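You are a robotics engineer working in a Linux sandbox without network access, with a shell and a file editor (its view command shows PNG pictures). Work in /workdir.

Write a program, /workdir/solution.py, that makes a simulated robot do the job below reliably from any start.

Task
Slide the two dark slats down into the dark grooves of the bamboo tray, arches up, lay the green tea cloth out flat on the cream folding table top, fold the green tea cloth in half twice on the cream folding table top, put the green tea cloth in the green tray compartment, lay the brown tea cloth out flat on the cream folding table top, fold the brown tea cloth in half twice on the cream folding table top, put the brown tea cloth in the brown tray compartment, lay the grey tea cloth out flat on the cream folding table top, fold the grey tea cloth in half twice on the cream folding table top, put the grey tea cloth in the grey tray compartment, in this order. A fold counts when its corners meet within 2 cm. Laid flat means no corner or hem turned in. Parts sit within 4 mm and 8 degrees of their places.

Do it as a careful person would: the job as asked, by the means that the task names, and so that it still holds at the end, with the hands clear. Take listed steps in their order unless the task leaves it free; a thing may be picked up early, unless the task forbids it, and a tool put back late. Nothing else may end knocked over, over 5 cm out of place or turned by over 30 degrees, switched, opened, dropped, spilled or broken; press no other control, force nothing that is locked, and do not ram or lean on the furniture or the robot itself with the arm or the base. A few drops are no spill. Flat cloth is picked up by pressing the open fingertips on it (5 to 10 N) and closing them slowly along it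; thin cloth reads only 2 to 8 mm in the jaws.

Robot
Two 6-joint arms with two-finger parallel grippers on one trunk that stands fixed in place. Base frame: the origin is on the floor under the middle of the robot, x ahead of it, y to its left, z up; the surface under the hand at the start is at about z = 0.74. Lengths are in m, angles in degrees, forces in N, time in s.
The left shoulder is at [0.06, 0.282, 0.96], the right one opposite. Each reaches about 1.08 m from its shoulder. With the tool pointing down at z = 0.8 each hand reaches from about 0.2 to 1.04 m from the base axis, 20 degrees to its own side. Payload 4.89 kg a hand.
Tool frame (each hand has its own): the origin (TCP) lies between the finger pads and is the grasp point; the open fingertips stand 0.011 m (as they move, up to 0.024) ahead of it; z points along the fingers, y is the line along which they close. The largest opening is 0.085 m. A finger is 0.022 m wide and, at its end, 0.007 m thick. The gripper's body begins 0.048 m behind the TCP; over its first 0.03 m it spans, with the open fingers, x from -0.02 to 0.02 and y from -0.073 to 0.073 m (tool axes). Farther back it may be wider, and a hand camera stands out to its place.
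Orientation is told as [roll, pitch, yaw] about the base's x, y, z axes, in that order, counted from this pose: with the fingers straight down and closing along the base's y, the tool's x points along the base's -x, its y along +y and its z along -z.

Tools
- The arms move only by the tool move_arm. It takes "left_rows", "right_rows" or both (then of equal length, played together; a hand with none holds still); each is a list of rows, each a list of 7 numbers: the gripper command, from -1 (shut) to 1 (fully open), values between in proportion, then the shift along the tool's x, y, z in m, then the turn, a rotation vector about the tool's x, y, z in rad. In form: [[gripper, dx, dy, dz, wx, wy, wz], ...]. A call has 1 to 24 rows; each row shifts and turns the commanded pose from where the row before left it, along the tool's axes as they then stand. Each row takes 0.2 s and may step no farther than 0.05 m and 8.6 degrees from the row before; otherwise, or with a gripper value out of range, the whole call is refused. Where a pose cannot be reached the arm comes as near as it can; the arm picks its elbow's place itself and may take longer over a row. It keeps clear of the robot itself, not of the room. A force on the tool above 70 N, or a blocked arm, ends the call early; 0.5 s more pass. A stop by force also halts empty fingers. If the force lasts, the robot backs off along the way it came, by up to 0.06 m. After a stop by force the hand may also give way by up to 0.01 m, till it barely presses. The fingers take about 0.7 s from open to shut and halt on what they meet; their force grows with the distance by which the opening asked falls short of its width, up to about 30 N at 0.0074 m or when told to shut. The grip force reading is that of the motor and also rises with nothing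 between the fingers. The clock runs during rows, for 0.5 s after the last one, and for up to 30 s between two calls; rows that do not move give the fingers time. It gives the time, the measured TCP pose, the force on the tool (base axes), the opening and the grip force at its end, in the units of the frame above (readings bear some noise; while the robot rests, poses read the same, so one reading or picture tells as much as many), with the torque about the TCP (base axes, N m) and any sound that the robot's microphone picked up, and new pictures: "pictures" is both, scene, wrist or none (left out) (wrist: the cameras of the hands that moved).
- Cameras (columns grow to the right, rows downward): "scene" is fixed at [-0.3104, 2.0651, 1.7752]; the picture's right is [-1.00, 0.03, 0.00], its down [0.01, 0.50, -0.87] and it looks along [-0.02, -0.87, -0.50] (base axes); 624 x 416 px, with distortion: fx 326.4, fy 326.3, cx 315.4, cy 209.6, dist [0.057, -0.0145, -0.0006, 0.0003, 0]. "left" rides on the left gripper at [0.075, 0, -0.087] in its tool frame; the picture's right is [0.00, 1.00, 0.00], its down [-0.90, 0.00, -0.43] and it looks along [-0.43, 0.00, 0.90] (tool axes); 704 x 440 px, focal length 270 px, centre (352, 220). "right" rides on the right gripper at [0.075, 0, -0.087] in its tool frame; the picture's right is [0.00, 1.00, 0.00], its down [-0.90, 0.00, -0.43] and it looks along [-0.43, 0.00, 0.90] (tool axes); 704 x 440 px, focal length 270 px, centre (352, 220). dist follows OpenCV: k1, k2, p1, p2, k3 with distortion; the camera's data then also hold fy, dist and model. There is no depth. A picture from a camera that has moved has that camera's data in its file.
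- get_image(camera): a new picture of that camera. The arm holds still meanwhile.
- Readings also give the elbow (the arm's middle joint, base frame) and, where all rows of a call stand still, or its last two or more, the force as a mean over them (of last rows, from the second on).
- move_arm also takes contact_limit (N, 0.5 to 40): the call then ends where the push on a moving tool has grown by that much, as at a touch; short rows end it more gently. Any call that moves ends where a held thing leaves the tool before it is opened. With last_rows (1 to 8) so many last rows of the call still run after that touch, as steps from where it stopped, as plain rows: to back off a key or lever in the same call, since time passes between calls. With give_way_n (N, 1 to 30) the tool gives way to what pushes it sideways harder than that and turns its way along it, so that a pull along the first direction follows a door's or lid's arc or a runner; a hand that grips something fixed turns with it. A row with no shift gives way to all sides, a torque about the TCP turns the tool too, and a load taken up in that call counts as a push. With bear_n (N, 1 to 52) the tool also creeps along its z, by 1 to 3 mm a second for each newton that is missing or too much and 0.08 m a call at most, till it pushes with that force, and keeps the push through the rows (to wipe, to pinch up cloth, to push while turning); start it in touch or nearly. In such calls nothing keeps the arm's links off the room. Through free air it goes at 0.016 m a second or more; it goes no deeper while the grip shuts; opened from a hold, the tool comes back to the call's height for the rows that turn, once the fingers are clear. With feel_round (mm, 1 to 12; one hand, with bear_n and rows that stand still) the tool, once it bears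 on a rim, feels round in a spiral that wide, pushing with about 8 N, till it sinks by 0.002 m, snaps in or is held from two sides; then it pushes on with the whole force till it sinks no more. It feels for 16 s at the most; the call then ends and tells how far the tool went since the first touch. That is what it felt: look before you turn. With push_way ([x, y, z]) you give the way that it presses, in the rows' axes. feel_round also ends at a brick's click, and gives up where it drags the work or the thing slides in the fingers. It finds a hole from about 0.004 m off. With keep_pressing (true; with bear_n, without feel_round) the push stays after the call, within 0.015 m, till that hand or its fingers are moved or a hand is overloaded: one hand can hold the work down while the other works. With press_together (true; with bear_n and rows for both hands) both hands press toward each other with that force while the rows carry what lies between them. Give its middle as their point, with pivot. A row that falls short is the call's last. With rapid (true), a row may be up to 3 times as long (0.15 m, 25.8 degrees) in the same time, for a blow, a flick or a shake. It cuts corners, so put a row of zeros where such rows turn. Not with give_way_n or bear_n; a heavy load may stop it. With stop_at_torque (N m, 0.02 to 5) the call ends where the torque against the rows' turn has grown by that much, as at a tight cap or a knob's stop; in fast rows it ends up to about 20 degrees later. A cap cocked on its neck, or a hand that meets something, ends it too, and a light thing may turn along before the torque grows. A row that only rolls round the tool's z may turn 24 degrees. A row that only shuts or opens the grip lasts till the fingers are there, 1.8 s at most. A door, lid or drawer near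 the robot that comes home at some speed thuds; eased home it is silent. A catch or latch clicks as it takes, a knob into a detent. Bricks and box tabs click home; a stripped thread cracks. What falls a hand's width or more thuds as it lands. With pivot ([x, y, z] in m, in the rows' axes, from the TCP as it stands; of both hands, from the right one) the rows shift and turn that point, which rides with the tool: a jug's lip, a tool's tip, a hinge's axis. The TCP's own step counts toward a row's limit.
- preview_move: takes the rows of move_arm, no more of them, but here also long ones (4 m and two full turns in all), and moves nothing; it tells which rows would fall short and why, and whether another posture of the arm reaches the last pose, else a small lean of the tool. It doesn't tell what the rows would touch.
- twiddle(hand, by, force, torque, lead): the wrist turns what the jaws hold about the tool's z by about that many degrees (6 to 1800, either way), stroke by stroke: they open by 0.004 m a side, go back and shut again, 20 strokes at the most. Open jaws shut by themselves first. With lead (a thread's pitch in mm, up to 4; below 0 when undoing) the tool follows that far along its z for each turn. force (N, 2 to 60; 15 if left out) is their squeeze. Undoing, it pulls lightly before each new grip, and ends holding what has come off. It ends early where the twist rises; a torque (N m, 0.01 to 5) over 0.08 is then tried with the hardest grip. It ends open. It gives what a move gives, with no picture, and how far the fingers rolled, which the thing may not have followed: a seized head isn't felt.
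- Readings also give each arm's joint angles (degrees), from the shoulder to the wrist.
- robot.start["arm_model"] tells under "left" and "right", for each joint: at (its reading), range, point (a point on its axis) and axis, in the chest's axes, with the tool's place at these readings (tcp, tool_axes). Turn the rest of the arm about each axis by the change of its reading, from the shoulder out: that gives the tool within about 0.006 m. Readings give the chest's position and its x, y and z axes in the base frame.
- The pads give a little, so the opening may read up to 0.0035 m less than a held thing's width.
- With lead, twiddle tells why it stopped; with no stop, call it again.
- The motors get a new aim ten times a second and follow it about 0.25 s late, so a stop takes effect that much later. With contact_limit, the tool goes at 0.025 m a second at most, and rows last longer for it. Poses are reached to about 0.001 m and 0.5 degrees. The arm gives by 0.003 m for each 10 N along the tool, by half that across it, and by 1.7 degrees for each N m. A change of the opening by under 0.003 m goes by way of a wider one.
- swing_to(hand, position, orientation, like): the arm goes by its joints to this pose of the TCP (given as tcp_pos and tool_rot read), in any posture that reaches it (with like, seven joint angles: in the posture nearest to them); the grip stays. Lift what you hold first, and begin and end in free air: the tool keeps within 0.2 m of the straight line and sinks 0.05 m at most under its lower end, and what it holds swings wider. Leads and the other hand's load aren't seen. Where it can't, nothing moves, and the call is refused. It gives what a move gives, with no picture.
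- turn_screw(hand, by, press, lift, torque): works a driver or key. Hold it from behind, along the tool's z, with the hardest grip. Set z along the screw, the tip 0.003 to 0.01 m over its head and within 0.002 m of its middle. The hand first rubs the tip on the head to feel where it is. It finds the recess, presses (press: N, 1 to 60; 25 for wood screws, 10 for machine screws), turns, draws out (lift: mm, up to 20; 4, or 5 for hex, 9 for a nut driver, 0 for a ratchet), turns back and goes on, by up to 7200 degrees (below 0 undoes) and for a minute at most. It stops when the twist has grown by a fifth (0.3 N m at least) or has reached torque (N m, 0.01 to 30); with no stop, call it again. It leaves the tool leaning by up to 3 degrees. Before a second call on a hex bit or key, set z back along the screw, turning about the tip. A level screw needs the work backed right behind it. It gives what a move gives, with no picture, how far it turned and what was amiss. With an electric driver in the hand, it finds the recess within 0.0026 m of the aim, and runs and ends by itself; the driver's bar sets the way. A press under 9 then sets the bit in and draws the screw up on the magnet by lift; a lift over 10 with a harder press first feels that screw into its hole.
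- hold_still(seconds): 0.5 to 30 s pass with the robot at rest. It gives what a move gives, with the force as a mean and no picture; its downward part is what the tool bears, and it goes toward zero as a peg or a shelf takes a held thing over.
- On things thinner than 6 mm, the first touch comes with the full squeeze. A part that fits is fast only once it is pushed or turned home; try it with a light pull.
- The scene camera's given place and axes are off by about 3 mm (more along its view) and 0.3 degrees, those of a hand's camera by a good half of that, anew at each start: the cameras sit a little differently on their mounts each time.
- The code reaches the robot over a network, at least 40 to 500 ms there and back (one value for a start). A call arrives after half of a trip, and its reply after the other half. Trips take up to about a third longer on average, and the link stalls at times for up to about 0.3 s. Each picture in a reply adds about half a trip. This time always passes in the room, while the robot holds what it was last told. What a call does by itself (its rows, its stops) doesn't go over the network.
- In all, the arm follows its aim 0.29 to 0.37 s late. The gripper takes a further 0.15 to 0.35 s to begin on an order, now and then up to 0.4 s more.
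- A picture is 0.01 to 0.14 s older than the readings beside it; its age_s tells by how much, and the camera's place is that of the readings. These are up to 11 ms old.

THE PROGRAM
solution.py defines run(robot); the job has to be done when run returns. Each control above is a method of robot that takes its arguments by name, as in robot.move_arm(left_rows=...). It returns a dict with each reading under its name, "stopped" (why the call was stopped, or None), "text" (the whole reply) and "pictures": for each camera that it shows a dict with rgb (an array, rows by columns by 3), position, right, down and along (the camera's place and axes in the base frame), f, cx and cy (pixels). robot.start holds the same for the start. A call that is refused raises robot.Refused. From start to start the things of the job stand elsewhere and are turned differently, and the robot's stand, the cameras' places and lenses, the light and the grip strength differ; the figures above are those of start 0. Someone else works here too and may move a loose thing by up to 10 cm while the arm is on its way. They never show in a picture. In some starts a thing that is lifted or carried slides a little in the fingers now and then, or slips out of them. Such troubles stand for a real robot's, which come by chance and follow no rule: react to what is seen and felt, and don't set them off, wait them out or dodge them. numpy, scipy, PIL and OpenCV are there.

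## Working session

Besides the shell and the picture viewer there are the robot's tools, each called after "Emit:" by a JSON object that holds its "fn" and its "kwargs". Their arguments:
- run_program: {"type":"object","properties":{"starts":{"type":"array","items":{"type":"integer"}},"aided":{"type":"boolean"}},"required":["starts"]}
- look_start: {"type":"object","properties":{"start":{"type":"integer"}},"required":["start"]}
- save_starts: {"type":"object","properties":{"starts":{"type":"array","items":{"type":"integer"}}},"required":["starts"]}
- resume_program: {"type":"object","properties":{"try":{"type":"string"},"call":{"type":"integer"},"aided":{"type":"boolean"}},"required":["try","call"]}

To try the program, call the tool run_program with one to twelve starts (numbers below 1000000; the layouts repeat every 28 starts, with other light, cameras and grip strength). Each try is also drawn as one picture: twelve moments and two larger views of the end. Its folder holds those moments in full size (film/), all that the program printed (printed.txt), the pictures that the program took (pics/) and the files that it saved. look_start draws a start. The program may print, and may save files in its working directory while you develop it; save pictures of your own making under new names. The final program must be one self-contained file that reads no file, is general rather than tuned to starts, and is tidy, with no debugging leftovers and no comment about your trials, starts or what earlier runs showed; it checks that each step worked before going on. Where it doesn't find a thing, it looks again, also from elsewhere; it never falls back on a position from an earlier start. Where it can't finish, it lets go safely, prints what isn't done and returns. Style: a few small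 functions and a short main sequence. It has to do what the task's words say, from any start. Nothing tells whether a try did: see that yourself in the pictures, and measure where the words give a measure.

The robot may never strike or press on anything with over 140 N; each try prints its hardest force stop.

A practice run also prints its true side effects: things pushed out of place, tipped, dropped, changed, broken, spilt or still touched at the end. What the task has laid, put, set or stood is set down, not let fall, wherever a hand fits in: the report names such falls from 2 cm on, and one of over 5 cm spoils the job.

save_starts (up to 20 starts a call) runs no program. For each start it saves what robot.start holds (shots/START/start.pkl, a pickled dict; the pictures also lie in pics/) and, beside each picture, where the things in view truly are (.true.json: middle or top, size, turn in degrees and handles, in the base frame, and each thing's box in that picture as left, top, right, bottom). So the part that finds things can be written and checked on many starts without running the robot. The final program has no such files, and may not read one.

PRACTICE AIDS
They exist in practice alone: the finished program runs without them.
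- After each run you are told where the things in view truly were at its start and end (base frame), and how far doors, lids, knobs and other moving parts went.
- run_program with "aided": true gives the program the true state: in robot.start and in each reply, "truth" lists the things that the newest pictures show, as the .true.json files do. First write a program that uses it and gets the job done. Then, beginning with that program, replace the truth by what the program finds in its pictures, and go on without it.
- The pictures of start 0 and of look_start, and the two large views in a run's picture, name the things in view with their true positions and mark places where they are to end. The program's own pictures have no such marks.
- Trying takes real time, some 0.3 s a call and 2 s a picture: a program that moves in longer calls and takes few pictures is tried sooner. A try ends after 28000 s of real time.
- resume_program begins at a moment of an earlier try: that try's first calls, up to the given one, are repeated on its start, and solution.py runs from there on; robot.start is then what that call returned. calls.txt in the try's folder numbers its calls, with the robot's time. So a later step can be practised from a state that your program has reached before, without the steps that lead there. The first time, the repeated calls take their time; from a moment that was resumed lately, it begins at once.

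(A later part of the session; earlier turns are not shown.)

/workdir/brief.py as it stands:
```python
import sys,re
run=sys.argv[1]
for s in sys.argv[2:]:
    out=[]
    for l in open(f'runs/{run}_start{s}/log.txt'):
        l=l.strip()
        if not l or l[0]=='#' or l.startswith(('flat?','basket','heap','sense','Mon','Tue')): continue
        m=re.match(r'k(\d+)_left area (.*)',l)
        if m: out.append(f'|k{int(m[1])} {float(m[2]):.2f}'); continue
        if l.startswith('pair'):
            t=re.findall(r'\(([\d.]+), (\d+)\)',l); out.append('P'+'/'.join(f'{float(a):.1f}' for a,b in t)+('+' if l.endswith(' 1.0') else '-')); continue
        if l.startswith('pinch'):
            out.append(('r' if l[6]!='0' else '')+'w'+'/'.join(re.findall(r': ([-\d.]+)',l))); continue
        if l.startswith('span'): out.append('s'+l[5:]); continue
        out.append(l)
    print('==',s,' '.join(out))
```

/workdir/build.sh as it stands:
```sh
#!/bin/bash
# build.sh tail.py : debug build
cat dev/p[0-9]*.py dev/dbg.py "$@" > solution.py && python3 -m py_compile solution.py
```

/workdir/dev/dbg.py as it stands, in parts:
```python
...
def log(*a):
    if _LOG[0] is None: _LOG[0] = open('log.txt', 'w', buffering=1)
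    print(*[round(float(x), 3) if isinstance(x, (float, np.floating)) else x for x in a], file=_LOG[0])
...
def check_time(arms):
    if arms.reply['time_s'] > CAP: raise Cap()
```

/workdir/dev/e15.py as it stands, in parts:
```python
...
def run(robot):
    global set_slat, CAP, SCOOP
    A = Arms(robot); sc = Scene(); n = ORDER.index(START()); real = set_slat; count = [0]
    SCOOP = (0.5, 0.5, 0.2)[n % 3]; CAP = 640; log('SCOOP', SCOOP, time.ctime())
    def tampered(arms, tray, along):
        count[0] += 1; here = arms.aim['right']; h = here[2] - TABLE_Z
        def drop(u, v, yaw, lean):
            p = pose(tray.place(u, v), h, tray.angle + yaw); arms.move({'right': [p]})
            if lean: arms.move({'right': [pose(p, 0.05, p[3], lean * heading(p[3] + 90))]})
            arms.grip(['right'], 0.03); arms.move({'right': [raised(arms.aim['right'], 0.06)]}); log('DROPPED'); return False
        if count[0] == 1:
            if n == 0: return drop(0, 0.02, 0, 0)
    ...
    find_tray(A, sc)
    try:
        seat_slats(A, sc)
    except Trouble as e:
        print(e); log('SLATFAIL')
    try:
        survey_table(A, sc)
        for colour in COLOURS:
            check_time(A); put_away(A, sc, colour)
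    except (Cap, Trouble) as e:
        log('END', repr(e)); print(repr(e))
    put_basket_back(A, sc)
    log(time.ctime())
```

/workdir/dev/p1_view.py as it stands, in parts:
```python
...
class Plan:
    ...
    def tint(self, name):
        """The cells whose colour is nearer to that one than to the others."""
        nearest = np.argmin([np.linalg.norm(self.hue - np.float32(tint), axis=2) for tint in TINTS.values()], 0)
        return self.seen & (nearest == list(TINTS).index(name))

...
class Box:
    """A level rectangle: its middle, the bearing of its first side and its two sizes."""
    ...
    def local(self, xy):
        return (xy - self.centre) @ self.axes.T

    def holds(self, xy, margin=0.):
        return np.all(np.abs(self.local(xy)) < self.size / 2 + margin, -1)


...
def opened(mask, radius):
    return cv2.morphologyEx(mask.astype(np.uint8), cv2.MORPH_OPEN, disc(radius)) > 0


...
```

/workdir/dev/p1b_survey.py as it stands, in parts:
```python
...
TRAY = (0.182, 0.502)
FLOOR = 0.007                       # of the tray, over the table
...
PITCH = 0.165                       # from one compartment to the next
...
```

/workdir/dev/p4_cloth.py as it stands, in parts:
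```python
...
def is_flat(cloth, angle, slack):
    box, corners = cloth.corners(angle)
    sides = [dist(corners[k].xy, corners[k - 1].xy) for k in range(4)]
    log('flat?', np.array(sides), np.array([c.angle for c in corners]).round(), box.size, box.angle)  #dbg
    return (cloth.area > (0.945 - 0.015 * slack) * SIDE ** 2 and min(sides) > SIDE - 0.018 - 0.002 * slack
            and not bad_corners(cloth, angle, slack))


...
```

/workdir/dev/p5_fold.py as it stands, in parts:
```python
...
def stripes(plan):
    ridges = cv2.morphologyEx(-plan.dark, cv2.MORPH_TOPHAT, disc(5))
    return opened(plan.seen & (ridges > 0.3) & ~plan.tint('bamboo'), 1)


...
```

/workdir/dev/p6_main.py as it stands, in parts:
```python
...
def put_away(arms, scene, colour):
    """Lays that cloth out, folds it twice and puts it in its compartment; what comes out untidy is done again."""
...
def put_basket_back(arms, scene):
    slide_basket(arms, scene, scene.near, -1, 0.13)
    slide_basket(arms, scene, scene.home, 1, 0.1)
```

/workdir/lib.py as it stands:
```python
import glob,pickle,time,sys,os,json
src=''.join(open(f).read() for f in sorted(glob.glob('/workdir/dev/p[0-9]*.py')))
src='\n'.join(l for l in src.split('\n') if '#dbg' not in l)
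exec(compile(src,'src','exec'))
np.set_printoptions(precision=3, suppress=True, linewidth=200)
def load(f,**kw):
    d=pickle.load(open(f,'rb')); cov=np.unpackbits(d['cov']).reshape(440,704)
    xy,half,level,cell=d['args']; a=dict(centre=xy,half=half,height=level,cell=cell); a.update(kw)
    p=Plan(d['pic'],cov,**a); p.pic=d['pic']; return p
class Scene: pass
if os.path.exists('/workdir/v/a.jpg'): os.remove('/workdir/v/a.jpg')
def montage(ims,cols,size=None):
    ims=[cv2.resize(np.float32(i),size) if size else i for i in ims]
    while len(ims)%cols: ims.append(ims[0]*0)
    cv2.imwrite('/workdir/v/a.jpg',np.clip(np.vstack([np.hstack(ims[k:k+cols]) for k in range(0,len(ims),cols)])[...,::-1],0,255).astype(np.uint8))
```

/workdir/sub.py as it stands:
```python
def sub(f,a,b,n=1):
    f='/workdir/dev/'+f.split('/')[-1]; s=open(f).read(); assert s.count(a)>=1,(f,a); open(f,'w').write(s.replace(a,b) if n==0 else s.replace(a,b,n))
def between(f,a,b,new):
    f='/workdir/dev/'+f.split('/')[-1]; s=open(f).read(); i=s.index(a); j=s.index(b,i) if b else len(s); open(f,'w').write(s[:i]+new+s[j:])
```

```bash
cd /workdir; python3 - <<'E'
exec(open('/workdir/lib.py').read())
ims=[]
for f in ['0/k013','5/k015','3/k017','7/k016','8/k012','10/k016','11/k014','14/k015','18/k017']:
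    g=glob.glob(f'runs/014_start{f}*.pkl')[0]
    d=pickle.load(open(g,'rb')); plan=load(g,half=0.13,height=FLOOR)
    room=Box(d['args'][0],45,(TRAY[0]-0.012,PITCH-0.015))
    lines = stripes(plan) & room.holds(plan.xy)
    slope = np.gradient(cv2.GaussianBlur(lines * 1., (0, 0), 2))
    slope = slope[0] + 1j * slope[1]
    order = abs((slope ** 2).sum()) / max(1e-9, (abs(slope) ** 2).sum())
    spilt = opened(plan.tint('green') & room.holds(plan.xy, 0.04) & (np.abs(room.local(plan.xy)[..., 0]) > TRAY[0] / 2), 3)
    print(f,lines.sum(),order,spilt.sum(),plan.pic['position'][2]-.74)
    im=plan.rgb*215/np.percentile(plan.rgb,95); a=im.copy(); a[lines]=(255,0,0); ims+= [im,a]
montage(ims,6)
E
```

```text
0/k013 1773 0.45108681982592375 772 0.2599
5/k015 2293 0.682375657724158 191 0.2593
3/k017 2426 0.8732415519238246 0 0.2589
7/k016 2112 0.8646211759072153 0 0.2599
8/k012 1803 0.8198094735239636 0 0.26069999999999993
10/k016 2356 0.8818334048772489 0 0.26069999999999993
11/k014 2062 0.8576999309128204 0 0.26150000000000007
14/k015 1868 0.8834177756797928 0 0.2599
18/k017 1601 0.8098229766485489 0 0.25960000000000005
```

View /workdir/v/a.jpg

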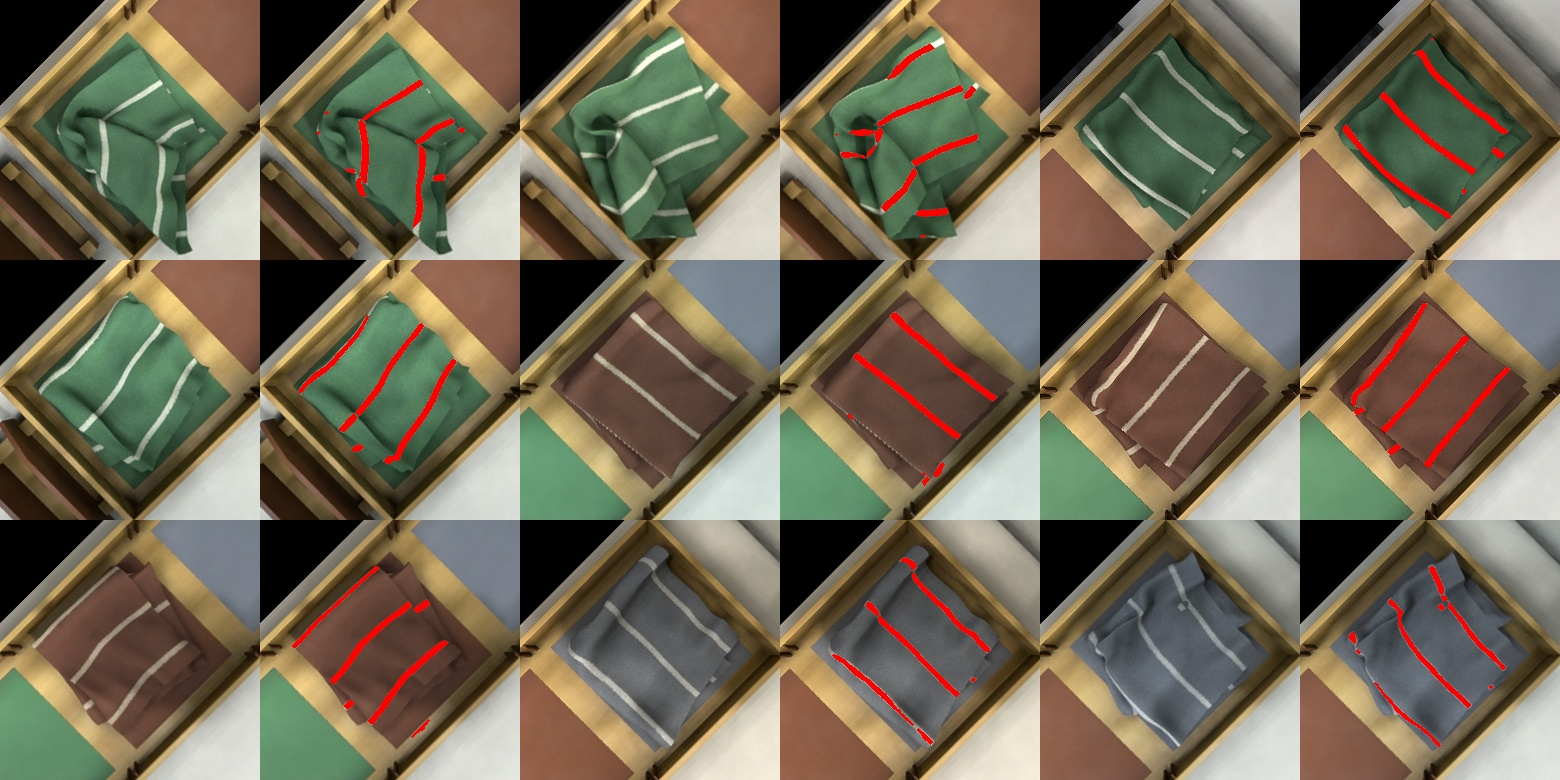

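```bash
cd /workdir; python3 - <<'E'
exec(open('/workdir/lib.py').read())
import off,re
off.S.log=lambda *a:None
for d in sorted(glob.glob('runs/014_start*')):
    L=[l.strip() for l in open(d+'/log.txt') if not l.startswith('  #')]
    out=[]
    for i,l in enumerate(L):
        m=re.match(r'(k\d+_left) area (.*)',l)
        if m and float(m[2])>0.9:
            cl,sc=off.load(f'{d}/{m[1]}.pkl')
            out.append(f"{m[1][:4]} {m[2]}->{cl.area/.245**2:.3f} {'F' if any(x.startswith('FLAT') for x in L[i:i+3]) else '-'}{int(off.S.is_flat(cl,45,0))}")
    print(d[5:],' | '.join(out))
E
```

```text
014_start0 k008 0.951->0.952 -0 | k009 0.973->0.973 -0 | k010 0.973->0.973 F1
014_start10 k012 0.931->0.931 -0 | k013 0.963->0.963 F1
014_start11 k010 0.954->0.954 F1
014_start13 k008 0.914->0.915 -0 | k009 0.972->0.972 -0
014_start14 k009 0.922->0.924 -0 | k010 0.926->0.929 -0 | k011 0.967->0.963 -0 | k012 0.951->0.951 F1
014_start18 k010 0.926->0.928 -0 | k011 0.97->0.971 -1 | k012 0.922->0.925 -0 | k013 0.977->0.979 F1
014_start21 
014_start26 
014_start3 k008 0.934->0.935 -0 | k009 0.965->0.964 -0 | k010 0.95->0.949 -0 | k011 0.969->0.968 -0 | k012 0.903->0.902 -0 | k013 0.962->0.962 -0 | k014 0.961->0.962 F0
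014_start5 k008 0.901->0.901 -0 | k009 0.919->0.919 -0 | k010 0.938->0.938 -0 | k011 0.933->0.933 -0 | k012 0.949->0.949 F1
014_start7 k013 0.911->0.910 -0
014_start8 k008 0.92->0.920 -0 | k009 0.961->0.962 F1
```

```bash
cd /workdir; python3 - <<'E'
from sub import *
s=open('dev/e15.py').read()
s=s.replace("""            check_time(A); put_away(A, sc, colour)
    except (Cap, Trouble) as e:
        log('END', repr(e)); print(repr(e))
    put_basket_back(A, sc)
""","""            if A.reply['time_s'] < 560: put_away(A, sc, colour)
        put_basket_back(A, sc)
    except (Cap, Trouble) as e:
        log('END', repr(e)); print(repr(e))
""").replace("CAP = 640","CAP = 720")
open('dev/e15.py','w').write(s)
s=open('brief.py').read()
s=s.replace("out.append(('r' if l[6]!='0' else '')+'w'","out.append('w'")
open('brief.py','w').write(s)
E
./build.sh dev/e15.py; python3 -c "import solution"
```

```text
(no output)
```

Emit:
{"fn": "run_program", "kwargs": {"starts": [213,214,215,216,217,218,219,220,221,222,223,224], "aided": true}}

```text
start 213: the program ran to its end; ended at 848 s after 443 calls; force stops 0; side effects: none; picture: runs/019_start213/film.png
truly, at the start (base frame, m): bamboo tray middle [0.657, -0.244, 0.756], turned -134.0 degrees; dark slat middle [0.413, 0.036, 0.761], turned -138.0 degrees; dark slat middle [0.447, -0.025, 0.765], turned -135.0 degrees; green tea cloth middle [0.695, 0.068, 0.758]; cream folding table top top [0.992, 0.152, 0.74], turned -135.0 degrees; green tray compartment top [0.538, -0.13, 0.747], turned -134.0 degrees; brown tea cloth middle [0.832, -0.04, 0.758]; brown tray compartment top [0.657, -0.244, 0.747], turned -134.0 degrees; grey tea cloth middle [0.968, -0.14, 0.761]; grey tray compartment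 top [0.775, -0.359, 0.747], turned -134.0 degrees
truly, at the end (base frame, m): bamboo tray middle [0.657, -0.247, 0.756], turned -134.0 degrees; dark slat middle [0.599, -0.189, 0.768], turned -134.0 degrees; dark slat middle [0.716, -0.305, 0.768], turned -134.0 degrees; green tea cloth middle [0.54, -0.137, 0.754]; cream folding table top top [0.992, 0.152, 0.74], turned -135.0 degrees; green tray compartment top [0.539, -0.132, 0.747], turned -134.0 degrees; brown tea cloth middle [0.658, -0.251, 0.755]; brown tray compartment top [0.657, -0.247, 0.747], turned -134.0 degrees; grey tea cloth middle [0.778, -0.362, 0.755]; grey tray compartment top [0.776, -0.362, 0.747], turned -134.0 degrees; narrow basket middle [0.83, -0.035, 0.757], turned -128.0 degrees

start 214: the program ran to its end; ended at 736 s after 389 calls; force stops 0; side effects: none; picture: runs/019_start214/film.png
truly, at the start (base frame, m): bamboo tray middle [0.615, -0.194, 0.756], turned -135.0 degrees; dark slat middle [0.383, 0.038, 0.765], turned -135.0 degrees; dark slat middle [0.412, 0.01, 0.765], turned -135.0 degrees; green tea cloth middle [0.651, 0.194, 0.758]; cream folding table top top [0.957, 0.188, 0.74], turned -135.0 degrees; green tray compartment top [0.499, -0.077, 0.747], turned -135.0 degrees; brown tea cloth middle [0.78, 0.077, 0.758]; brown tray compartment top [0.615, -0.194, 0.747], turned -135.0 degrees; grey tea cloth middle [0.909, -0.033, 0.761]; grey tray compartment top [0.732, -0.31, 0.747], turned -135.0 degrees
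truly, at the end (base frame, m): bamboo tray middle [0.615, -0.194, 0.756], turned -135.0 degrees; dark slat middle [0.558, -0.135, 0.768], turned -135.0 degrees; dark slat middle [0.674, -0.252, 0.768], turned 45.0 degrees; green tea cloth middle [0.505, -0.072, 0.754]; cream folding table top top [0.957, 0.188, 0.74], turned -135.0 degrees; green tray compartment top [0.499, -0.077, 0.747], turned -135.0 degrees; brown tea cloth middle [0.612, -0.191, 0.753]; brown tray compartment top [0.615, -0.194, 0.747], turned -135.0 degrees; grey tea cloth middle [0.904, -0.038, 0.761]; grey tray compartment top [0.732, -0.31, 0.747], turned -135.0 degrees; narrow basket middle [0.774, 0.08, 0.757], turned -132.0 degrees

start 215: the program ran to its end; ended at 662 s after 312 calls; force stops 0; side effects: none; picture: runs/019_start215/film.png
truly, at the start (base frame, m): bamboo tray middle [0.651, -0.229, 0.756], turned -135.0 degrees; dark slat middle [0.401, 0.018, 0.761], turned -137.0 degrees; dark slat middle [0.451, -0.022, 0.765], turned -135.0 degrees; green tea cloth middle [0.763, 0.074, 0.758]; cream folding table top top [0.992, 0.152, 0.74], turned -135.0 degrees; green tray compartment top [0.534, -0.112, 0.747], turned -135.0 degrees; brown tea cloth middle [0.853, -0.075, 0.758]; brown tray compartment top [0.651, -0.229, 0.747], turned -135.0 degrees; grey tea cloth middle [0.944, -0.217, 0.761]; grey tray compartment top [0.767, -0.346, 0.747], turned -135.0 degrees; narrow basket middle [0.853, -0.069, 0.757], turned -148.0 degrees
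truly, at the end (base frame, m): bamboo tray middle [0.651, -0.229, 0.756], turned -135.0 degrees; dark slat middle [0.593, -0.17, 0.768], turned -135.0 degrees; dark slat middle [0.709, -0.287, 0.768], turned -135.0 degrees; green tea cloth middle [0.537, -0.112, 0.753]; cream folding table top top [0.992, 0.152, 0.74], turned -135.0 degrees; green tray compartment top [0.534, -0.112, 0.747], turned -135.0 degrees; brown tea cloth middle [0.65, -0.225, 0.753]; brown tray compartment top [0.651, -0.229, 0.747], turned -135.0 degrees; grey tea cloth middle [0.943, -0.22, 0.761]; grey tray compartment top [0.767, -0.346, 0.747], turned -135.0 degrees; narrow basket middle [0.851, -0.071, 0.757], turned -148.0 degrees

start 216: the program ran to its end; ended at 833 s after 395 calls; force stops 0; side effects: none; picture: runs/019_start216/film.png
truly, at the start (base frame, m): bamboo tray middle [0.564, -0.157, 0.756], turned -134.0 degrees; dark slat middle [0.348, 0.074, 0.765], turned -135.0 degrees; dark slat middle [0.376, 0.045, 0.765], turned -135.0 degrees; green tea cloth middle [0.595, 0.225, 0.758]; cream folding table top top [0.922, 0.223, 0.74], turned -135.0 degrees; green tray compartment top [0.445, -0.043, 0.747], turned -134.0 degrees; brown tea cloth middle [0.699, 0.085, 0.758]; brown tray compartment top [0.564, -0.157, 0.747], turned -134.0 degrees; grey tea cloth middle [0.804, -0.048, 0.761]; grey tray compartment top [0.684, -0.271, 0.747], turned -134.0 degrees; narrow basket middle [0.698, 0.091, 0.757], turned -143.0 degrees
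truly, at the end (base frame, m): bamboo tray middle [0.563, -0.159, 0.756], turned -134.0 degrees; dark slat middle [0.504, -0.101, 0.768], turned -133.0 degrees; dark slat middle [0.623, -0.216, 0.768], turned -134.0 degrees; green tea cloth middle [0.441, -0.047, 0.753]; cream folding table top top [0.922, 0.223, 0.74], turned -135.0 degrees; green tray compartment top [0.444, -0.045, 0.747], turned -134.0 degrees; brown tea cloth middle [0.556, -0.157, 0.756]; brown tray compartment top [0.563, -0.159, 0.747], turned -134.0 degrees; grey tea cloth middle [0.804, -0.046, 0.761]; grey tray compartment top [0.682, -0.273, 0.747], turned -134.0 degrees; narrow basket middle [0.697, 0.092, 0.757], turned -142.0 degrees

start 217: the program ran to its end; ended at 734 s after 344 calls; force stops 0; side effects: none; picture: runs/019_start217/film.png
truly, at the start (base frame, m): bamboo tray middle [0.591, -0.176, 0.756], turned -135.0 degrees; dark slat middle [0.348, 0.074, 0.765], turned -135.0 degrees; dark slat middle [0.392, 0.016, 0.761], turned -139.0 degrees; green tea cloth middle [0.629, 0.249, 0.758]; cream folding table top top [0.922, 0.223, 0.74], turned -135.0 degrees; green tray compartment top [0.474, -0.06, 0.747], turned -135.0 degrees; brown tea cloth middle [0.728, 0.105, 0.758]; brown tray compartment top [0.591, -0.176, 0.747], turned -135.0 degrees; grey tea cloth middle [0.827, -0.031, 0.761]; grey tray compartment top [0.708, -0.292, 0.747], turned -135.0 degrees; narrow basket middle [0.727, 0.111, 0.757], turned -145.0 degrees
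truly, at the end (base frame, m): bamboo tray middle [0.59, -0.176, 0.756], turned -135.0 degrees; dark slat middle [0.531, -0.117, 0.768], turned -135.0 degrees; dark slat middle [0.648, -0.234, 0.768], turned -135.0 degrees; green tea cloth middle [0.64, 0.143, 0.744]; cream folding table top top [0.922, 0.223, 0.74], turned -135.0 degrees; green tray compartment top [0.473, -0.059, 0.747], turned -135.0 degrees; brown tea cloth middle [0.944, 0.331, 0.758]; brown tray compartment top [0.59, -0.176, 0.747], turned -135.0 degrees; grey tea cloth middle [1.066, 0.213, 0.761]; grey tray compartment top [0.707, -0.292, 0.747], turned -135.0 degrees
Cap()

start 218: the program ran to its end; ended at 630 s after 324 calls; force stops 0; side effects: none; picture: runs/019_start218/film.png
truly, at the start (base frame, m): bamboo tray middle [0.632, -0.222, 0.756], turned -134.0 degrees; dark slat middle [0.419, 0.003, 0.765], turned -135.0 degrees; dark slat middle [0.447, -0.025, 0.765], turned -135.0 degrees; green tea cloth middle [0.706, 0.098, 0.758]; cream folding table top top [0.992, 0.152, 0.74], turned -135.0 degrees; green tray compartment top [0.515, -0.107, 0.747], turned -134.0 degrees; brown tea cloth middle [0.836, -0.018, 0.758]; brown tray compartment top [0.632, -0.222, 0.747], turned -134.0 degrees; grey tea cloth middle [0.966, -0.127, 0.761]; grey tray compartment top [0.75, -0.338, 0.747], turned -134.0 degrees
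truly, at the end (base frame, m): bamboo tray middle [0.65, -0.239, 0.756], turned -134.0 degrees; dark slat middle [0.449, -0.006, 0.761], turned -112.0 degrees; dark slat middle [0.457, -0.037, 0.756], turned -130.0 degrees; green tea cloth middle [0.539, -0.118, 0.754]; cream folding table top top [0.992, 0.152, 0.74], turned -135.0 degrees; green tray compartment top [0.532, -0.123, 0.747], turned -134.0 degrees; brown tea cloth middle [0.832, -0.021, 0.758]; brown tray compartment top [0.65, -0.239, 0.747], turned -134.0 degrees; grey tea cloth middle [0.96, -0.132, 0.761]; grey tray compartment top [0.768, -0.354, 0.747], turned -134.0 degrees; narrow basket middle [0.83, -0.016, 0.757], turned -132.0 degrees
a slat does not go into its grooves

start 219: the program ran to its end; ended at 637 s after 331 calls; force stops 0; side effects: none; picture: runs/019_start219/film.png
truly, at the start (base frame, m): bamboo tray middle [0.663, -0.25, 0.756], turned -134.0 degrees; dark slat middle [0.419, 0.003, 0.765], turned -135.0 degrees; dark slat middle [0.447, -0.025, 0.765], turned -135.0 degrees; green tea cloth middle [0.683, 0.051, 0.758]; cream folding table top top [0.992, 0.152, 0.74], turned -135.0 degrees; green tray compartment top [0.544, -0.136, 0.747], turned -134.0 degrees; brown tea cloth middle [0.811, -0.067, 0.758]; brown tray compartment top [0.663, -0.25, 0.747], turned -134.0 degrees; grey tea cloth middle [0.939, -0.178, 0.761]; grey tray compartment top [0.782, -0.364, 0.747], turned -134.0 degrees; narrow basket middle [0.809, -0.062, 0.757], turned -132.0 degrees
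truly, at the end (base frame, m): bamboo tray middle [0.68, -0.265, 0.756], turned -134.0 degrees; dark slat middle [0.74, -0.321, 0.768], turned -133.0 degrees; dark slat middle [0.467, -0.058, 0.742], turned -135.0 degrees; green tea cloth middle [0.556, -0.158, 0.755]; cream folding table top top [0.992, 0.152, 0.74], turned -135.0 degrees; green tray compartment top [0.56, -0.151, 0.747], turned -134.0 degrees; brown tea cloth middle [0.812, -0.068, 0.758]; brown tray compartment top [0.68, -0.265, 0.747], turned -134.0 degrees; grey tea cloth middle [0.939, -0.179, 0.761]; grey tray compartment top [0.799, -0.378, 0.747], turned -134.0 degrees; narrow basket middle [0.809, -0.062, 0.757], turned -132.0 degrees
a slat does not go into its grooves

start 220: the program ran to its end; ended at 670 s after 322 calls; force stops 0; side effects: none; picture: runs/019_start220/film.png
truly, at the start (base frame, m): bamboo tray middle [0.592, -0.178, 0.756], turned -136.0 degrees; dark slat middle [0.342, 0.101, 0.761], turned -136.0 degrees; dark slat middle [0.376, 0.045, 0.765], turned -135.0 degrees; green tea cloth middle [0.623, 0.129, 0.758]; cream folding table top top [0.922, 0.223, 0.74], turned -135.0 degrees; green tray compartment top [0.478, -0.059, 0.747], turned -136.0 degrees; brown tea cloth middle [0.745, 0.004, 0.758]; brown tray compartment top [0.592, -0.178, 0.747], turned -136.0 degrees; grey tea cloth middle [0.867, -0.113, 0.761]; grey tray compartment top [0.707, -0.297, 0.747], turned -136.0 degrees; narrow basket middle [0.743, 0.01, 0.757], turned -135.0 degrees
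truly, at the end (base frame, m): bamboo tray middle [0.611, -0.195, 0.756], turned -136.0 degrees; dark slat middle [0.554, -0.136, 0.768], turned -136.0 degrees; dark slat middle [0.669, -0.254, 0.768], turned -136.0 degrees; green tea cloth middle [0.491, -0.073, 0.753]; cream folding table top top [0.922, 0.223, 0.74], turned -135.0 degrees; green tray compartment top [0.496, -0.077, 0.747], turned -136.0 degrees; brown tea cloth middle [0.61, -0.192, 0.754]; brown tray compartment top [0.611, -0.195, 0.747], turned -136.0 degrees; grey tea cloth middle [0.863, -0.118, 0.761]; grey tray compartment top [0.726, -0.314, 0.747], turned -136.0 degrees; narrow basket middle [0.739, 0.006, 0.757], turned -135.0 degrees

start 221: the program ran to its end; ended at 751 s after 373 calls; force stops 0; side effects: none; picture: runs/019_start221/film.png
truly, at the start (base frame, m): bamboo tray middle [0.657, -0.237, 0.756], turned -135.0 degrees; dark slat middle [0.398, 0.01, 0.761], turned -136.0 degrees; dark slat middle [0.447, -0.025, 0.765], turned -135.0 degrees; green tea cloth middle [0.711, 0.044, 0.758]; cream folding table top top [0.992, 0.152, 0.74], turned -135.0 degrees; green tray compartment top [0.54, -0.12, 0.747], turned -135.0 degrees; brown tea cloth middle [0.843, -0.07, 0.758]; brown tray compartment top [0.657, -0.237, 0.747], turned -135.0 degrees; grey tea cloth middle [0.974, -0.178, 0.761]; grey tray compartment top [0.773, -0.354, 0.747], turned -135.0 degrees; narrow basket middle [0.84, -0.065, 0.757], turned -130.0 degrees
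truly, at the end (base frame, m): bamboo tray middle [0.654, -0.24, 0.756], turned -136.0 degrees; dark slat middle [0.597, -0.182, 0.768], turned -136.0 degrees; dark slat middle [0.712, -0.3, 0.768], turned -136.0 degrees; green tea cloth middle [0.543, -0.115, 0.754]; cream folding table top top [0.992, 0.152, 0.74], turned -135.0 degrees; green tray compartment top [0.539, -0.122, 0.747], turned -136.0 degrees; brown tea cloth middle [0.842, -0.075, 0.758]; brown tray compartment top [0.654, -0.24, 0.747], turned -136.0 degrees; grey tea cloth middle [0.972, -0.184, 0.761]; grey tray compartment top [0.769, -0.359, 0.747], turned -136.0 degrees; narrow basket middle [0.841, -0.069, 0.757], turned -131.0 degrees

start 222: the program ran to its end; ended at 731 s after 360 calls; force stops 0; side effects: none; picture: runs/019_start222/film.png
truly, at the start (base frame, m): bamboo tray middle [0.655, -0.249, 0.756], turned -135.0 degrees; dark slat middle [0.419, 0.003, 0.765], turned -135.0 degrees; dark slat middle [0.465, -0.04, 0.761], turned -134.0 degrees; green tea cloth middle [0.673, 0.108, 0.758]; cream folding table top top [0.992, 0.152, 0.74], turned -135.0 degrees; green tray compartment top [0.538, -0.133, 0.747], turned -135.0 degrees; brown tea cloth middle [0.802, -0.008, 0.758]; brown tray compartment top [0.655, -0.249, 0.747], turned -135.0 degrees; grey tea cloth middle [0.932, -0.117, 0.761]; grey tray compartment top [0.773, -0.365, 0.747], turned -135.0 degrees; narrow basket middle [0.8, -0.002, 0.757], turned -131.0 degrees
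truly, at the end (base frame, m): bamboo tray middle [0.656, -0.248, 0.756], turned -134.0 degrees; dark slat middle [0.598, -0.19, 0.768], turned -134.0 degrees; dark slat middle [0.716, -0.305, 0.768], turned -134.0 degrees; green tea cloth middle [0.703, 0.075, 0.743]; cream folding table top top [0.992, 0.152, 0.74], turned -135.0 degrees; green tray compartment top [0.539, -0.133, 0.747], turned -134.0 degrees; brown tea cloth middle [1.007, 0.255, 0.758]; brown tray compartment top [0.656, -0.248, 0.747], turned -134.0 degrees; grey tea cloth middle [1.13, 0.138, 0.761]; grey tray compartment top [0.774, -0.364, 0.747], turned -134.0 degrees
Cap()

start 223: the program ran to its end; ended at 772 s after 389 calls; force stops 0; side effects: none; picture: runs/019_start223/film.png
truly, at the start (base frame, m): bamboo tray middle [0.669, -0.193, 0.756], turned -134.0 degrees; dark slat middle [0.454, 0.038, 0.765], turned -135.0 degrees; dark slat middle [0.482, 0.01, 0.765], turned -135.0 degrees; green tea cloth middle [0.711, 0.117, 0.758]; cream folding table top top [1.028, 0.188, 0.74], turned -135.0 degrees; green tray compartment top [0.551, -0.078, 0.747], turned -134.0 degrees; brown tea cloth middle [0.837, -0.003, 0.758]; brown tray compartment top [0.669, -0.193, 0.747], turned -134.0 degrees; grey tea cloth middle [0.963, -0.116, 0.761]; grey tray compartment top [0.787, -0.309, 0.747], turned -134.0 degrees; narrow basket middle [0.835, 0.003, 0.757], turned -133.0 degrees
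truly, at the end (base frame, m): bamboo tray middle [0.671, -0.194, 0.756], turned -134.0 degrees; dark slat middle [0.612, -0.137, 0.768], turned -134.0 degrees; dark slat middle [0.73, -0.252, 0.768], turned -134.0 degrees; green tea cloth middle [0.549, -0.08, 0.755]; cream folding table top top [1.028, 0.188, 0.74], turned -135.0 degrees; green tray compartment top [0.553, -0.079, 0.747], turned -134.0 degrees; brown tea cloth middle [0.663, -0.19, 0.755]; brown tray compartment top [0.671, -0.194, 0.747], turned -134.0 degrees; grey tea cloth middle [0.959, -0.117, 0.761]; grey tray compartment top [0.789, -0.31, 0.747], turned -134.0 degrees; narrow basket middle [0.832, 0.003, 0.757], turned -134.0 degrees

start 224: the program ran to its end; ended at 748 s after 389 calls; force stops 0; side effects: none; picture: runs/019_start224/film.png
truly, at the start (base frame, m): bamboo tray middle [0.651, -0.229, 0.756], turned -135.0 degrees; dark slat middle [0.419, 0.003, 0.765], turned -135.0 degrees; dark slat middle [0.447, -0.025, 0.765], turned -135.0 degrees; green tea cloth middle [0.67, 0.042, 0.758]; cream folding table top top [0.992, 0.152, 0.74], turned -135.0 degrees; green tray compartment top [0.534, -0.112, 0.747], turned -135.0 degrees; brown tea cloth middle [0.787, -0.087, 0.758]; brown tray compartment top [0.651, -0.229, 0.747], turned -135.0 degrees; grey tea cloth middle [0.904, -0.209, 0.761]; grey tray compartment top [0.767, -0.346, 0.747], turned -135.0 degrees; narrow basket middle [0.785, -0.081, 0.757], turned -137.0 degrees
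truly, at the end (base frame, m): bamboo tray middle [0.652, -0.23, 0.756], turned -135.0 degrees; dark slat middle [0.593, -0.172, 0.768], turned -135.0 degrees; dark slat middle [0.71, -0.288, 0.768], turned -135.0 degrees; green tea cloth middle [0.539, -0.108, 0.753]; cream folding table top top [0.992, 0.152, 0.74], turned -135.0 degrees; green tray compartment top [0.535, -0.114, 0.747], turned -135.0 degrees; brown tea cloth middle [0.718, 0.099, 0.745]; brown tray compartment top [0.652, -0.23, 0.747], turned -135.0 degrees; grey tea cloth middle [1.139, 0.141, 0.761]; grey tray compartment top [0.769, -0.346, 0.747], turned -135.0 degrees
Cap()
```

```bash
cd /workdir; for s in $(seq 213 224); do tail -1 runs/019_start$s/log.txt; done; python3 - <<'E'
import re
for s in range(213,225):
    out=[];on=False
    for l in open(f'/workdir/runs/019_start{s}/log.txt'):
        l=l.strip()
        if ' basket ' in l: on=True; continue
        if not on or not l or l[0]=='#' or l.startswith(('flat?','sense','Mon','Tue','room','worth')) or ' tray ' in l or 'side' in l: continue
        m=re.match(r'k(\d+)_left area (.*)',l)
        if m: out.append(f'|k{int(m[1])} {float(m[2]):.2f}'); continue
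        if l.startswith('pair'):
            t=re.findall(r'\(([\d.]+), (\d+)\)',l); out.append('P'+'/'.join(f'{float(a):.1f}' for a,b in t)+('+' if l.endswith(' 1.0') else '-')); continue
        if l.startswith('pinch'):
            out.append('w'+'/'.join(re.findall(r': ([-\d.]+)',l))); continue
        if l.startswith('span'): out.append('s'+l[5:]); continue
        if 'fetch' in l: l='\n   '+l
        out.append(l.replace('. ',' ').replace('.]',']'))
    print('==',s,' '.join(out))
E
```

```text
Tue Dec 22 02:32:03 2026
Tue Dec 22 02:24:16 2026
Tue Dec 22 02:21:11 2026
Tue Dec 22 02:29:26 2026
Tue Dec 22 02:26:39 2026
Tue Dec 22 02:14:27 2026
Tue Dec 22 02:13:17 2026
Tue Dec 22 02:20:30 2026
Tue Dec 22 02:26:08 2026
Tue Dec 22 02:26:27 2026
Tue Dec 22 02:23:37 2026
Tue Dec 22 02:25:55 2026
== 213 
   k019_right fetch green 0.985 [0.071 0.099] w2.0 |k21 0.67 P0.6/1.0- w2.2/2.3 s0.201 |k22 0.81 P1.0/1.0- w2.6/2.4 s0.158 |k23 0.94 pull |k24 0.97 FLAT 242.6 w1.8/2.7 |k25 0.49 rect? [256 126] [112 250 124 241] 44 0.923 w3.8/4.7 |k26 0.26 rect? [129 133] [123 122 125 126] 43 0.918 FOLDED True True 288.2 w3.1 k028_right intray 1715 0.92 0 PLACED 318.1 
   k030_right fetch brown 1.0 [-0.072  0.082] w2.0 |k32 0.66 P0.6/1.0- w4.1/3.1 s0.205 |k33 0.79 P1.0/1.0- w2.7/2.2 s0.157 |k34 0.93 pull |k35 0.97 |k36 0.97 FLAT 448.8 w2.9/1.9 |k37 0.49 rect? [255 131] [104 254 115 248] 47 0.884 w2.2/2.8 |k38 0.29 rect? [141 136] [128 131 129 118] 54 0.898 FOLDED True True 493.4 w3.0 k040_right intray 2145 0.873 0 PLACED 524.1 
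   k042_right fetch grey 0.798 [ 0.072 -0.105] w4.2 |k44 0.49 P1.0/0.9- w2.7/2.8 s0.164 |k45 0.83 pull |k46 0.91 P1.0/0.9+ w2.0/1.9 s0.168 |k47 0.91 pull |k48 0.93 P1.0/1.0+ w2.6/2.3 s0.17 |k49 0.93 pull |k50 0.94 P1.0/1.0- w2.0/2.7 s0.169 |k51 0.96 FLAT 729.3 w2.1/2.1 |k52 0.50 rect? [255 128] [119 253 117 240] 44 0.922 w4.9/1.9 |k53 0.27 rect? [130 146] [122 120 145  94] 39 0.864 FOLDED True True 775.0 w3.0 k059_right intray 1884 0.796 0 PLACED 815.4
== 214 
   k022_right fetch green 0.991 [0.07  0.098] w1.9 |k24 0.58 P0.5/1.0- w2.6/3.3 s0.201 |k25 0.82 pull |k26 0.86 P1.0/1.0- w1.7/2.3 s0.17 |k27 0.95 pull |k28 0.97 FLAT 309.1 w1.9/2.1 |k29 0.49 rect? [253 126] [112 247 121 241] 42 0.923 w2.6/2.4 |k30 0.27 rect? [140 127] [111 122 120 133] 48 0.912 FOLDED True True 354.1 w7.4 k032_right intray 2399 0.851 0 PLACED 384.4 
   k034_right fetch brown 1.0 [-0.069  0.083] w1.9 |k36 0.64 P1.0/0.7+ w2.5/4.2 s0.195 |k37 0.86 pull |k38 0.91 P1.0/1.0+ w2.1/2.9 s0.17 |k39 0.94 pull |k40 0.95 P1.0/1.0+ w1.9/2.3 s0.168 |k41 0.95 pull |k42 0.97 P1.0/1.0- w2.4/1.8 s0.169 |k43 0.96 pull |k44 0.97 P1.0/1.0- w2.0/1.9 s0.169 |k45 0.97 FLAT 632.3 w1.9/1.9 |k46 0.50 rect? [256 127] [118 254 121 241] 42 0.915 w3.9/2.9 |k47 0.27 rect? [128 147] [124 122 126 117] 39 0.877 FOLDED True True 675.8 w2.6 k049_right intray 1944 0.878 0 PLACED 706.4
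== 215 
   k019_right fetch green 1.0 [0.071 0.098] w2.3 |k21 0.61 CONE P0.0/1.0- w2.4/2.5 s0.208 |k22 0.74 P1.0/1.0- w2.8/1.7 s0.157 |k23 0.92 pull |k24 0.95 FLAT 271.1 w2.3/2.1 |k25 0.48 rect? [256 123] [103 250 121 246] 46 0.92 w2.4/3.7 |k26 0.27 rect? [139 127] [122 129 118 134] 45 0.922 FOLDED True True 323.7 w2.9 k028_right intray 1884 0.896 0 PLACED 357.1 
   k030_right fetch brown 1.0 [-0.068  0.083] w2.6 |k32 0.68 P1.0/1.0+ w2.6/3.7 s0.191 |k33 0.81 P1.0/1.0+ w2.5/1.8 s0.169 |k34 0.89 pull |k35 0.91 P1.0/1.0+ w2.3/2.4 s0.168 |k36 0.94 pull |k37 0.96 FLAT 542.5 w2.3/2.6 |k38 0.50 rect? [252 128] [120 252 110 239] 45 0.93 w3.6/4.0 |k39 0.26 rect? [124 136] [134 118 118 119] 48 0.904 FOLDED True True 592.3 w3.3 k041_right intray 1672 0.83 0 PLACED 626.3
== 216 
   k019_right fetch green 0.995 [0.07  0.097] w2.6 |k21 0.65 CONE P0.0/1.0- w2.3/2.3 s0.215 |k22 0.80 P1.0/1.0- w3.0/2.9 s0.158 |k23 0.92 pull |k24 0.94 P1.0/1.0- w0.8/2.9 w2.2 s0.168 |k25 0.95 FLAT 297.1 w2.5/2.9 |k26 0.49 rect? [251 127] [120 249 117 240] 51 0.929 w3.6/3.5 |k27 0.26 rect? [125 138] [117 122 121 113] 50 0.892 FOLDED True True 346.0 w3.7 k029_right intray 2054 0.891 0 PLACED 378.4 
   k031_right fetch brown 1.0 [-0.073  0.081] w1.9 |k33 0.43 P0.9/1.0- w3.2/7.0 s0.209 |k34 0.70 P1.0/1.0- w2.2/2.6 s0.159 |k35 0.94 pull |k36 0.95 P1.0/1.0- w2.7/2.5 s0.168 |k37 0.95 pull |k38 0.96 P1.0/1.0+ w3.0/2.6 s0.156 |k39 0.92 pull |k40 0.95 P1.0/1.0+ w2.6/2.0 s0.171 |k41 0.92 pull |k42 0.94 P1.0/1.0- w2.9/2.1 s0.162 |k43 0.92 pull |k44 0.94 P1.0/1.0+ w2.9/2.4 s0.157 |k45 0.95 FLAT 717.2 w2.3/2.8 |k46 0.49 rect? [253 129] [110 248 116 243] 45 0.894 w2.8/2.9 |k47 0.27 rect? [130 141] [131 128 120 122] 50 0.887 FOLDED True True 766.4 w3.7 k049_right intray 2340 0.821 0 PLACED 799.1
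== 217 
   k021_right fetch green 0.996 [0.068 0.097] w1.1 w2.3 |k23 0.62 P0.5/0.9- w2.9/2.6 s0.19 |k24 0.83 pull |k25 0.89 P1.0/1.0- w1.4/2.1 s0.172 |k26 0.94 pull |k27 0.96 P1.0/1.0- w1.5/1.9 s0.168 |k28 0.97 pull |k29 0.98 FLAT 341.6 w1.9/2.3 |k30 0.51 rect? [258 129] [125 252 122 243] 44 0.912 w3.3/2.9 |k31 0.26 rect? [127 147] [120 115 127 118] 42 0.845 FOLDED True True 392.3 w8.2 k033_right intray 1667 0.354 3294 k036_right stray [0.032 0.146] w6.6 |k38 0.26 CONE single right 0.149 w2.8 |k39 0.46 CONE P0.0/0.1- w1.3/3.5 s0.181 |k40 0.52 P1.0/1.0+ w2.5/1.9 s0.17 |k41 0.93 pull |k42 0.96 P1.0/1.0- w2.0/1.8 s0.169 |k43 0.93 pull |k44 0.96 FLAT 609.7 w2.0/2.3 |k45 0.49 rect? [256 126] [115 246  99 254] 41 0.915 w2.0/2.0 |k46 0.31 rect? [156 176] [120 126 164 120] 44 0.682 FOLDED True False 660.5 |k47 0.30 single right 0.969 w0.0 w8.2 |k48 0.42 P1.0/0.6- w2.1/2.6 s0.134 |k49 0.87 END Cap()
== 218 
   k035_right fetch green 0.999 [0.069 0.097] w2.2 |k37 0.58 CONE P0.0/0.8- w3.0/3.8 s0.186 |k38 0.74 P1.0/1.0+ w2.3/2.0 s0.159 |k39 0.92 pull |k40 0.93 P1.0/0.9+ w2.6/2.5 s0.17 |k41 0.92 pull |k42 0.94 P1.0/1.0- w2.3/2.7 s0.156 |k43 0.95 pull |k44 0.97 P1.0/1.0- w1.5/2.4 s0.17 |k45 0.95 pull |k46 0.98 FLAT 519.5 w2.9/2.4 |k47 0.49 rect? [260 128] [106 253 119 248] 45 0.88 w4.5/3.0 |k48 0.29 rect? [137 143] [131 129 120 130] 41 0.883 FOLDED True True 565.9 w3.2 k050_right intray 2641 0.918 0 PLACED 597.8
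== 219 
   k048_right fetch green 1.0 [0.07  0.097] w2.2 |k50 0.60 P0.6/1.0- w3.2/2.8 s0.205 |k51 0.76 P1.0/1.0- w2.5/2.5 s0.158 |k52 0.94 pull |k53 0.96 P1.0/1.0- w2.5/2.6 s0.168 |k54 0.96 pull |k55 0.97 FLAT 524.3 w2.4/2.4 |k56 0.50 rect? [253 128] [122 249 120 236] 42 0.927 w3.5/2.1 |k57 0.25 rect? [123 137] [120 103 121 119] 53 0.881 FOLDED True True 571.0 w4.1 k059_right intray 2119 0.895 0 PLACED 603.7
== 220 
   k022_right fetch green 1.0 [0.07  0.096] w2.0 |k24 0.56 CONE P0.0/0.9- w2.5/2.5 s0.202 |k25 0.76 P1.0/1.0- w2.9/2.9 s0.157 |k26 0.95 pull |k27 0.98 P1.0/1.0- w1.6/2.6 s0.18 |k28 0.96 FLAT 327.3 w2.8/2.6 |k29 0.51 rect? [254 128] [125 249 121 247] 43 0.928 w4.5/2.2 |k30 0.26 rect? [126 144] [115 110 122 114] 45 0.852 FOLDED True True 375.8 w3.3 k032_right intray 2049 0.86 0 PLACED 409.6 
   k034_right fetch brown 1.0 [-0.068  0.079] w2.7 |k36 0.66 P0.5/1.0- w3.7/2.4 s0.199 |k37 0.77 P1.0/1.0- w2.5/2.2 s0.158 |k38 0.93 pull |k39 0.97 FLAT 550.2 w2.3/2.7 |k40 0.49 rect? [257 129] [108 256 117 247] 46 0.892 w4.4/1.9 |k41 0.27 rect? [134 136] [128 123 120 125] 48 0.875 FOLDED True True 601.2 w3.1 k043_right intray 2544 0.858 0 PLACED 635.1
== 221 
   k018_right fetch green 0.998 [0.071 0.098] w2.0 |k20 0.64 P1.0/0.7+ w2.4/3.4 s0.212 |k21 0.77 P1.0/1.0+ w2.3/2.4 s0.17 |k22 0.93 pull |k23 0.94 P0.7/1.0+ w2.6/2.6 s0.168 |k24 0.91 pull |k25 0.94 P1.0/1.0- w0.8/2.9 w6.1 s0.132 |k26 0.92 pull |k27 0.95 |k28 0.95 P1.0/1.0- w2.2/2.3 s0.167 |k29 0.98 FLAT 362.0 w2.6/2.6 |k30 0.52 rect? [260 134] [120 256 118 242] 42 0.904 w2.4/2.0 |k31 0.35 rect? [174 185] [132 140 176 106] 42 0.658 FOLDED True False 406.4 |k32 0.34 single right 0.981 w2.7 |k33 0.60 CONE P0.0/1.0+ w2.5/3.4 s0.173 |k34 0.83 pull |k35 0.87 P1.0/1.0- w2.2/2.5 s0.167 |k36 0.97 pull |k37 0.99 P1.0/1.0- w2.4/2.3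 s0.17 |k38 0.97 pull |k39 0.99 P1.0/1.0- w2.4/2.5 s0.169 |k40 0.98 pull |k41 0.99 P1.0/1.0- w1.5/2.4 s0.169 |k42 0.96 pull |k43 0.99 FLAT 640.0 w2.4/2.4 |k44 0.49 rect? [257 133] [ 99 255 113 249] 41 0.867 w2.7/5.2 |k45 0.29 rect? [140 143] [142 126 130 118] 43 0.875 FOLDED True True 687.7 w3.5 k047_right intray 1889 0.882 0 PLACED 719.1
== 222 
   k019_right fetch green 0.959 [0.07  0.097] w2.2 |k21 0.65 CONE P0.0/1.0- w2.7/2.2 s0.212 |k22 0.76 P1.0/1.0- w2.1/2.4 s0.157 |k23 0.91 pull |k24 0.93 P1.0/1.0- w2.3/2.5 s0.168 |k25 0.93 pull |k26 0.96 P1.0/1.0+ w1.9/2.3 s0.167 |k27 0.82 pull |k28 0.84 P0.7/1.0- w2.0/2.9 s0.168 |k29 0.83 pull |k30 0.85 P1.0/1.0+ w0.1/2.3 w8.6 s0.146 |k31 0.82 pull |k32 0.84 P1.0/1.0- w2.0/2.3 s0.163 |k33 0.95 pull |k34 0.96 P1.0/1.0- w2.1/0.0 w2.8 s0.158 |k35 0.94 pull |k36 0.96 P1.0/1.0- w2.2/0.5 w2.3 s0.167 |k37 0.87 pull |k38 0.88 P1.0/1.0+ w2.4/2.5 s0.157 |k39 0.84 pull |k40 0.86 P1.0/1.0+ w2.6/2.5 s0.157 |k41 0.86 pull |k42 0.86 P1.0/1.0+ w2.1/2.6 s0.157 |k43 0.83 pull |k44 0.85 P1.0/1.0+ w2.8/2.2 s0.144 |k45 0.82 pull |k46 0.84 P1.0/1.0+ w2.7/2.4 s0.143 |k47 0.83 END Cap()
== 223 
   k027_right fetch green 0.986 [0.069 0.097] w2.6 |k29 0.63 CONE P0.0/1.0- w2.5/2.5 s0.207 |k30 0.81 P1.0/1.0- w3.2/2.4 s0.16 |k31 0.83 pull |k32 0.86 P1.0/1.0- w2.6/2.8 s0.169 |k33 0.96 FLAT 391.4 w2.6/2.3 |k34 0.50 rect? [252 127] [120 248 117 236] 44 0.936 w3.9/3.3 |k35 0.26 rect? [126 143] [122 122 116 113] 43 0.874 FOLDED True True 437.7 w3.6 k037_right intray 2143 0.887 0 PLACED 470.0 
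   k039_right fetch brown 1.0 [-0.068  0.079] w2.1 |k41 0.60 P1.0/1.0+ w3.3/4.6 s0.171 |k42 0.82 P1.0/1.0+ w2.3/1.0 w2.5 s0.17 |k43 0.89 pull |k44 0.92 P1.0/1.0+ w2.2/1.6 s0.181 |k45 0.94 pull |k46 0.95 FLAT 659.6 w2.4/2.6 |k47 0.50 rect? [255 129] [118 251 118 240] 42 0.91 w3.2/2.0 |k48 0.25 rect? [126 135] [125 122 117 115] 40 0.884 FOLDED True True 706.2 w3.2 k050_right intray 1618 0.841 0 PLACED 738.6
== 224 
   k021_right fetch green 1.0 [0.07  0.097] w2.3 |k23 0.58 CONE P0.0/0.6- w2.5/3.5 s0.183 |k24 0.70 P1.0/1.0+ w2.9/2.0 s0.169 |k25 0.92 pull |k26 0.94 P1.0/1.0+ w2.4/2.6 s0.169 |k27 0.93 pull |k28 0.95 P1.0/1.0- w2.2/2.1 s0.168 |k29 0.95 FLAT 369.0 w2.6/2.4 |k30 0.49 rect? [255 127] [122 253 116 239] 44 0.908 w3.7/2.5 |k31 0.25 rect? [125 134] [119 116 133  98] 40 0.892 FOLDED True True 413.1 w7.6 k033_right intray 2177 0.882 0 PLACED 442.2 
   k035_right fetch brown 1.0 [-0.068  0.081] w2.8 |k37 0.64 P0.5/1.0- w3.2/3.0 s0.195 |k38 0.74 P1.0/1.0- w2.9/2.2 s0.159 |k39 0.93 pull |k40 0.96 FLAT 570.3 w2.1/2.0 |k41 0.51 rect? [260 134] [ 95 250 114 255] 42 0.876 w2.5/3.7 |k42 0.32 rect? [148 159] [129 142 122 132] 50 0.802 FOLDED True False 613.2 |k43 0.31 single right 0.986 w3.7 |k44 0.37 CONE P0.0/0.6- w2.7/3.9 s0.197 |k45 0.47 P0.7/0.9+ w2.0/2.5 s0.154 |k46 0.87 pull |k47 0.91 P1.0/1.0+ w0.0/0.1 w2.7/2.4 s0.158 |k48 0.81 END Cap()
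```

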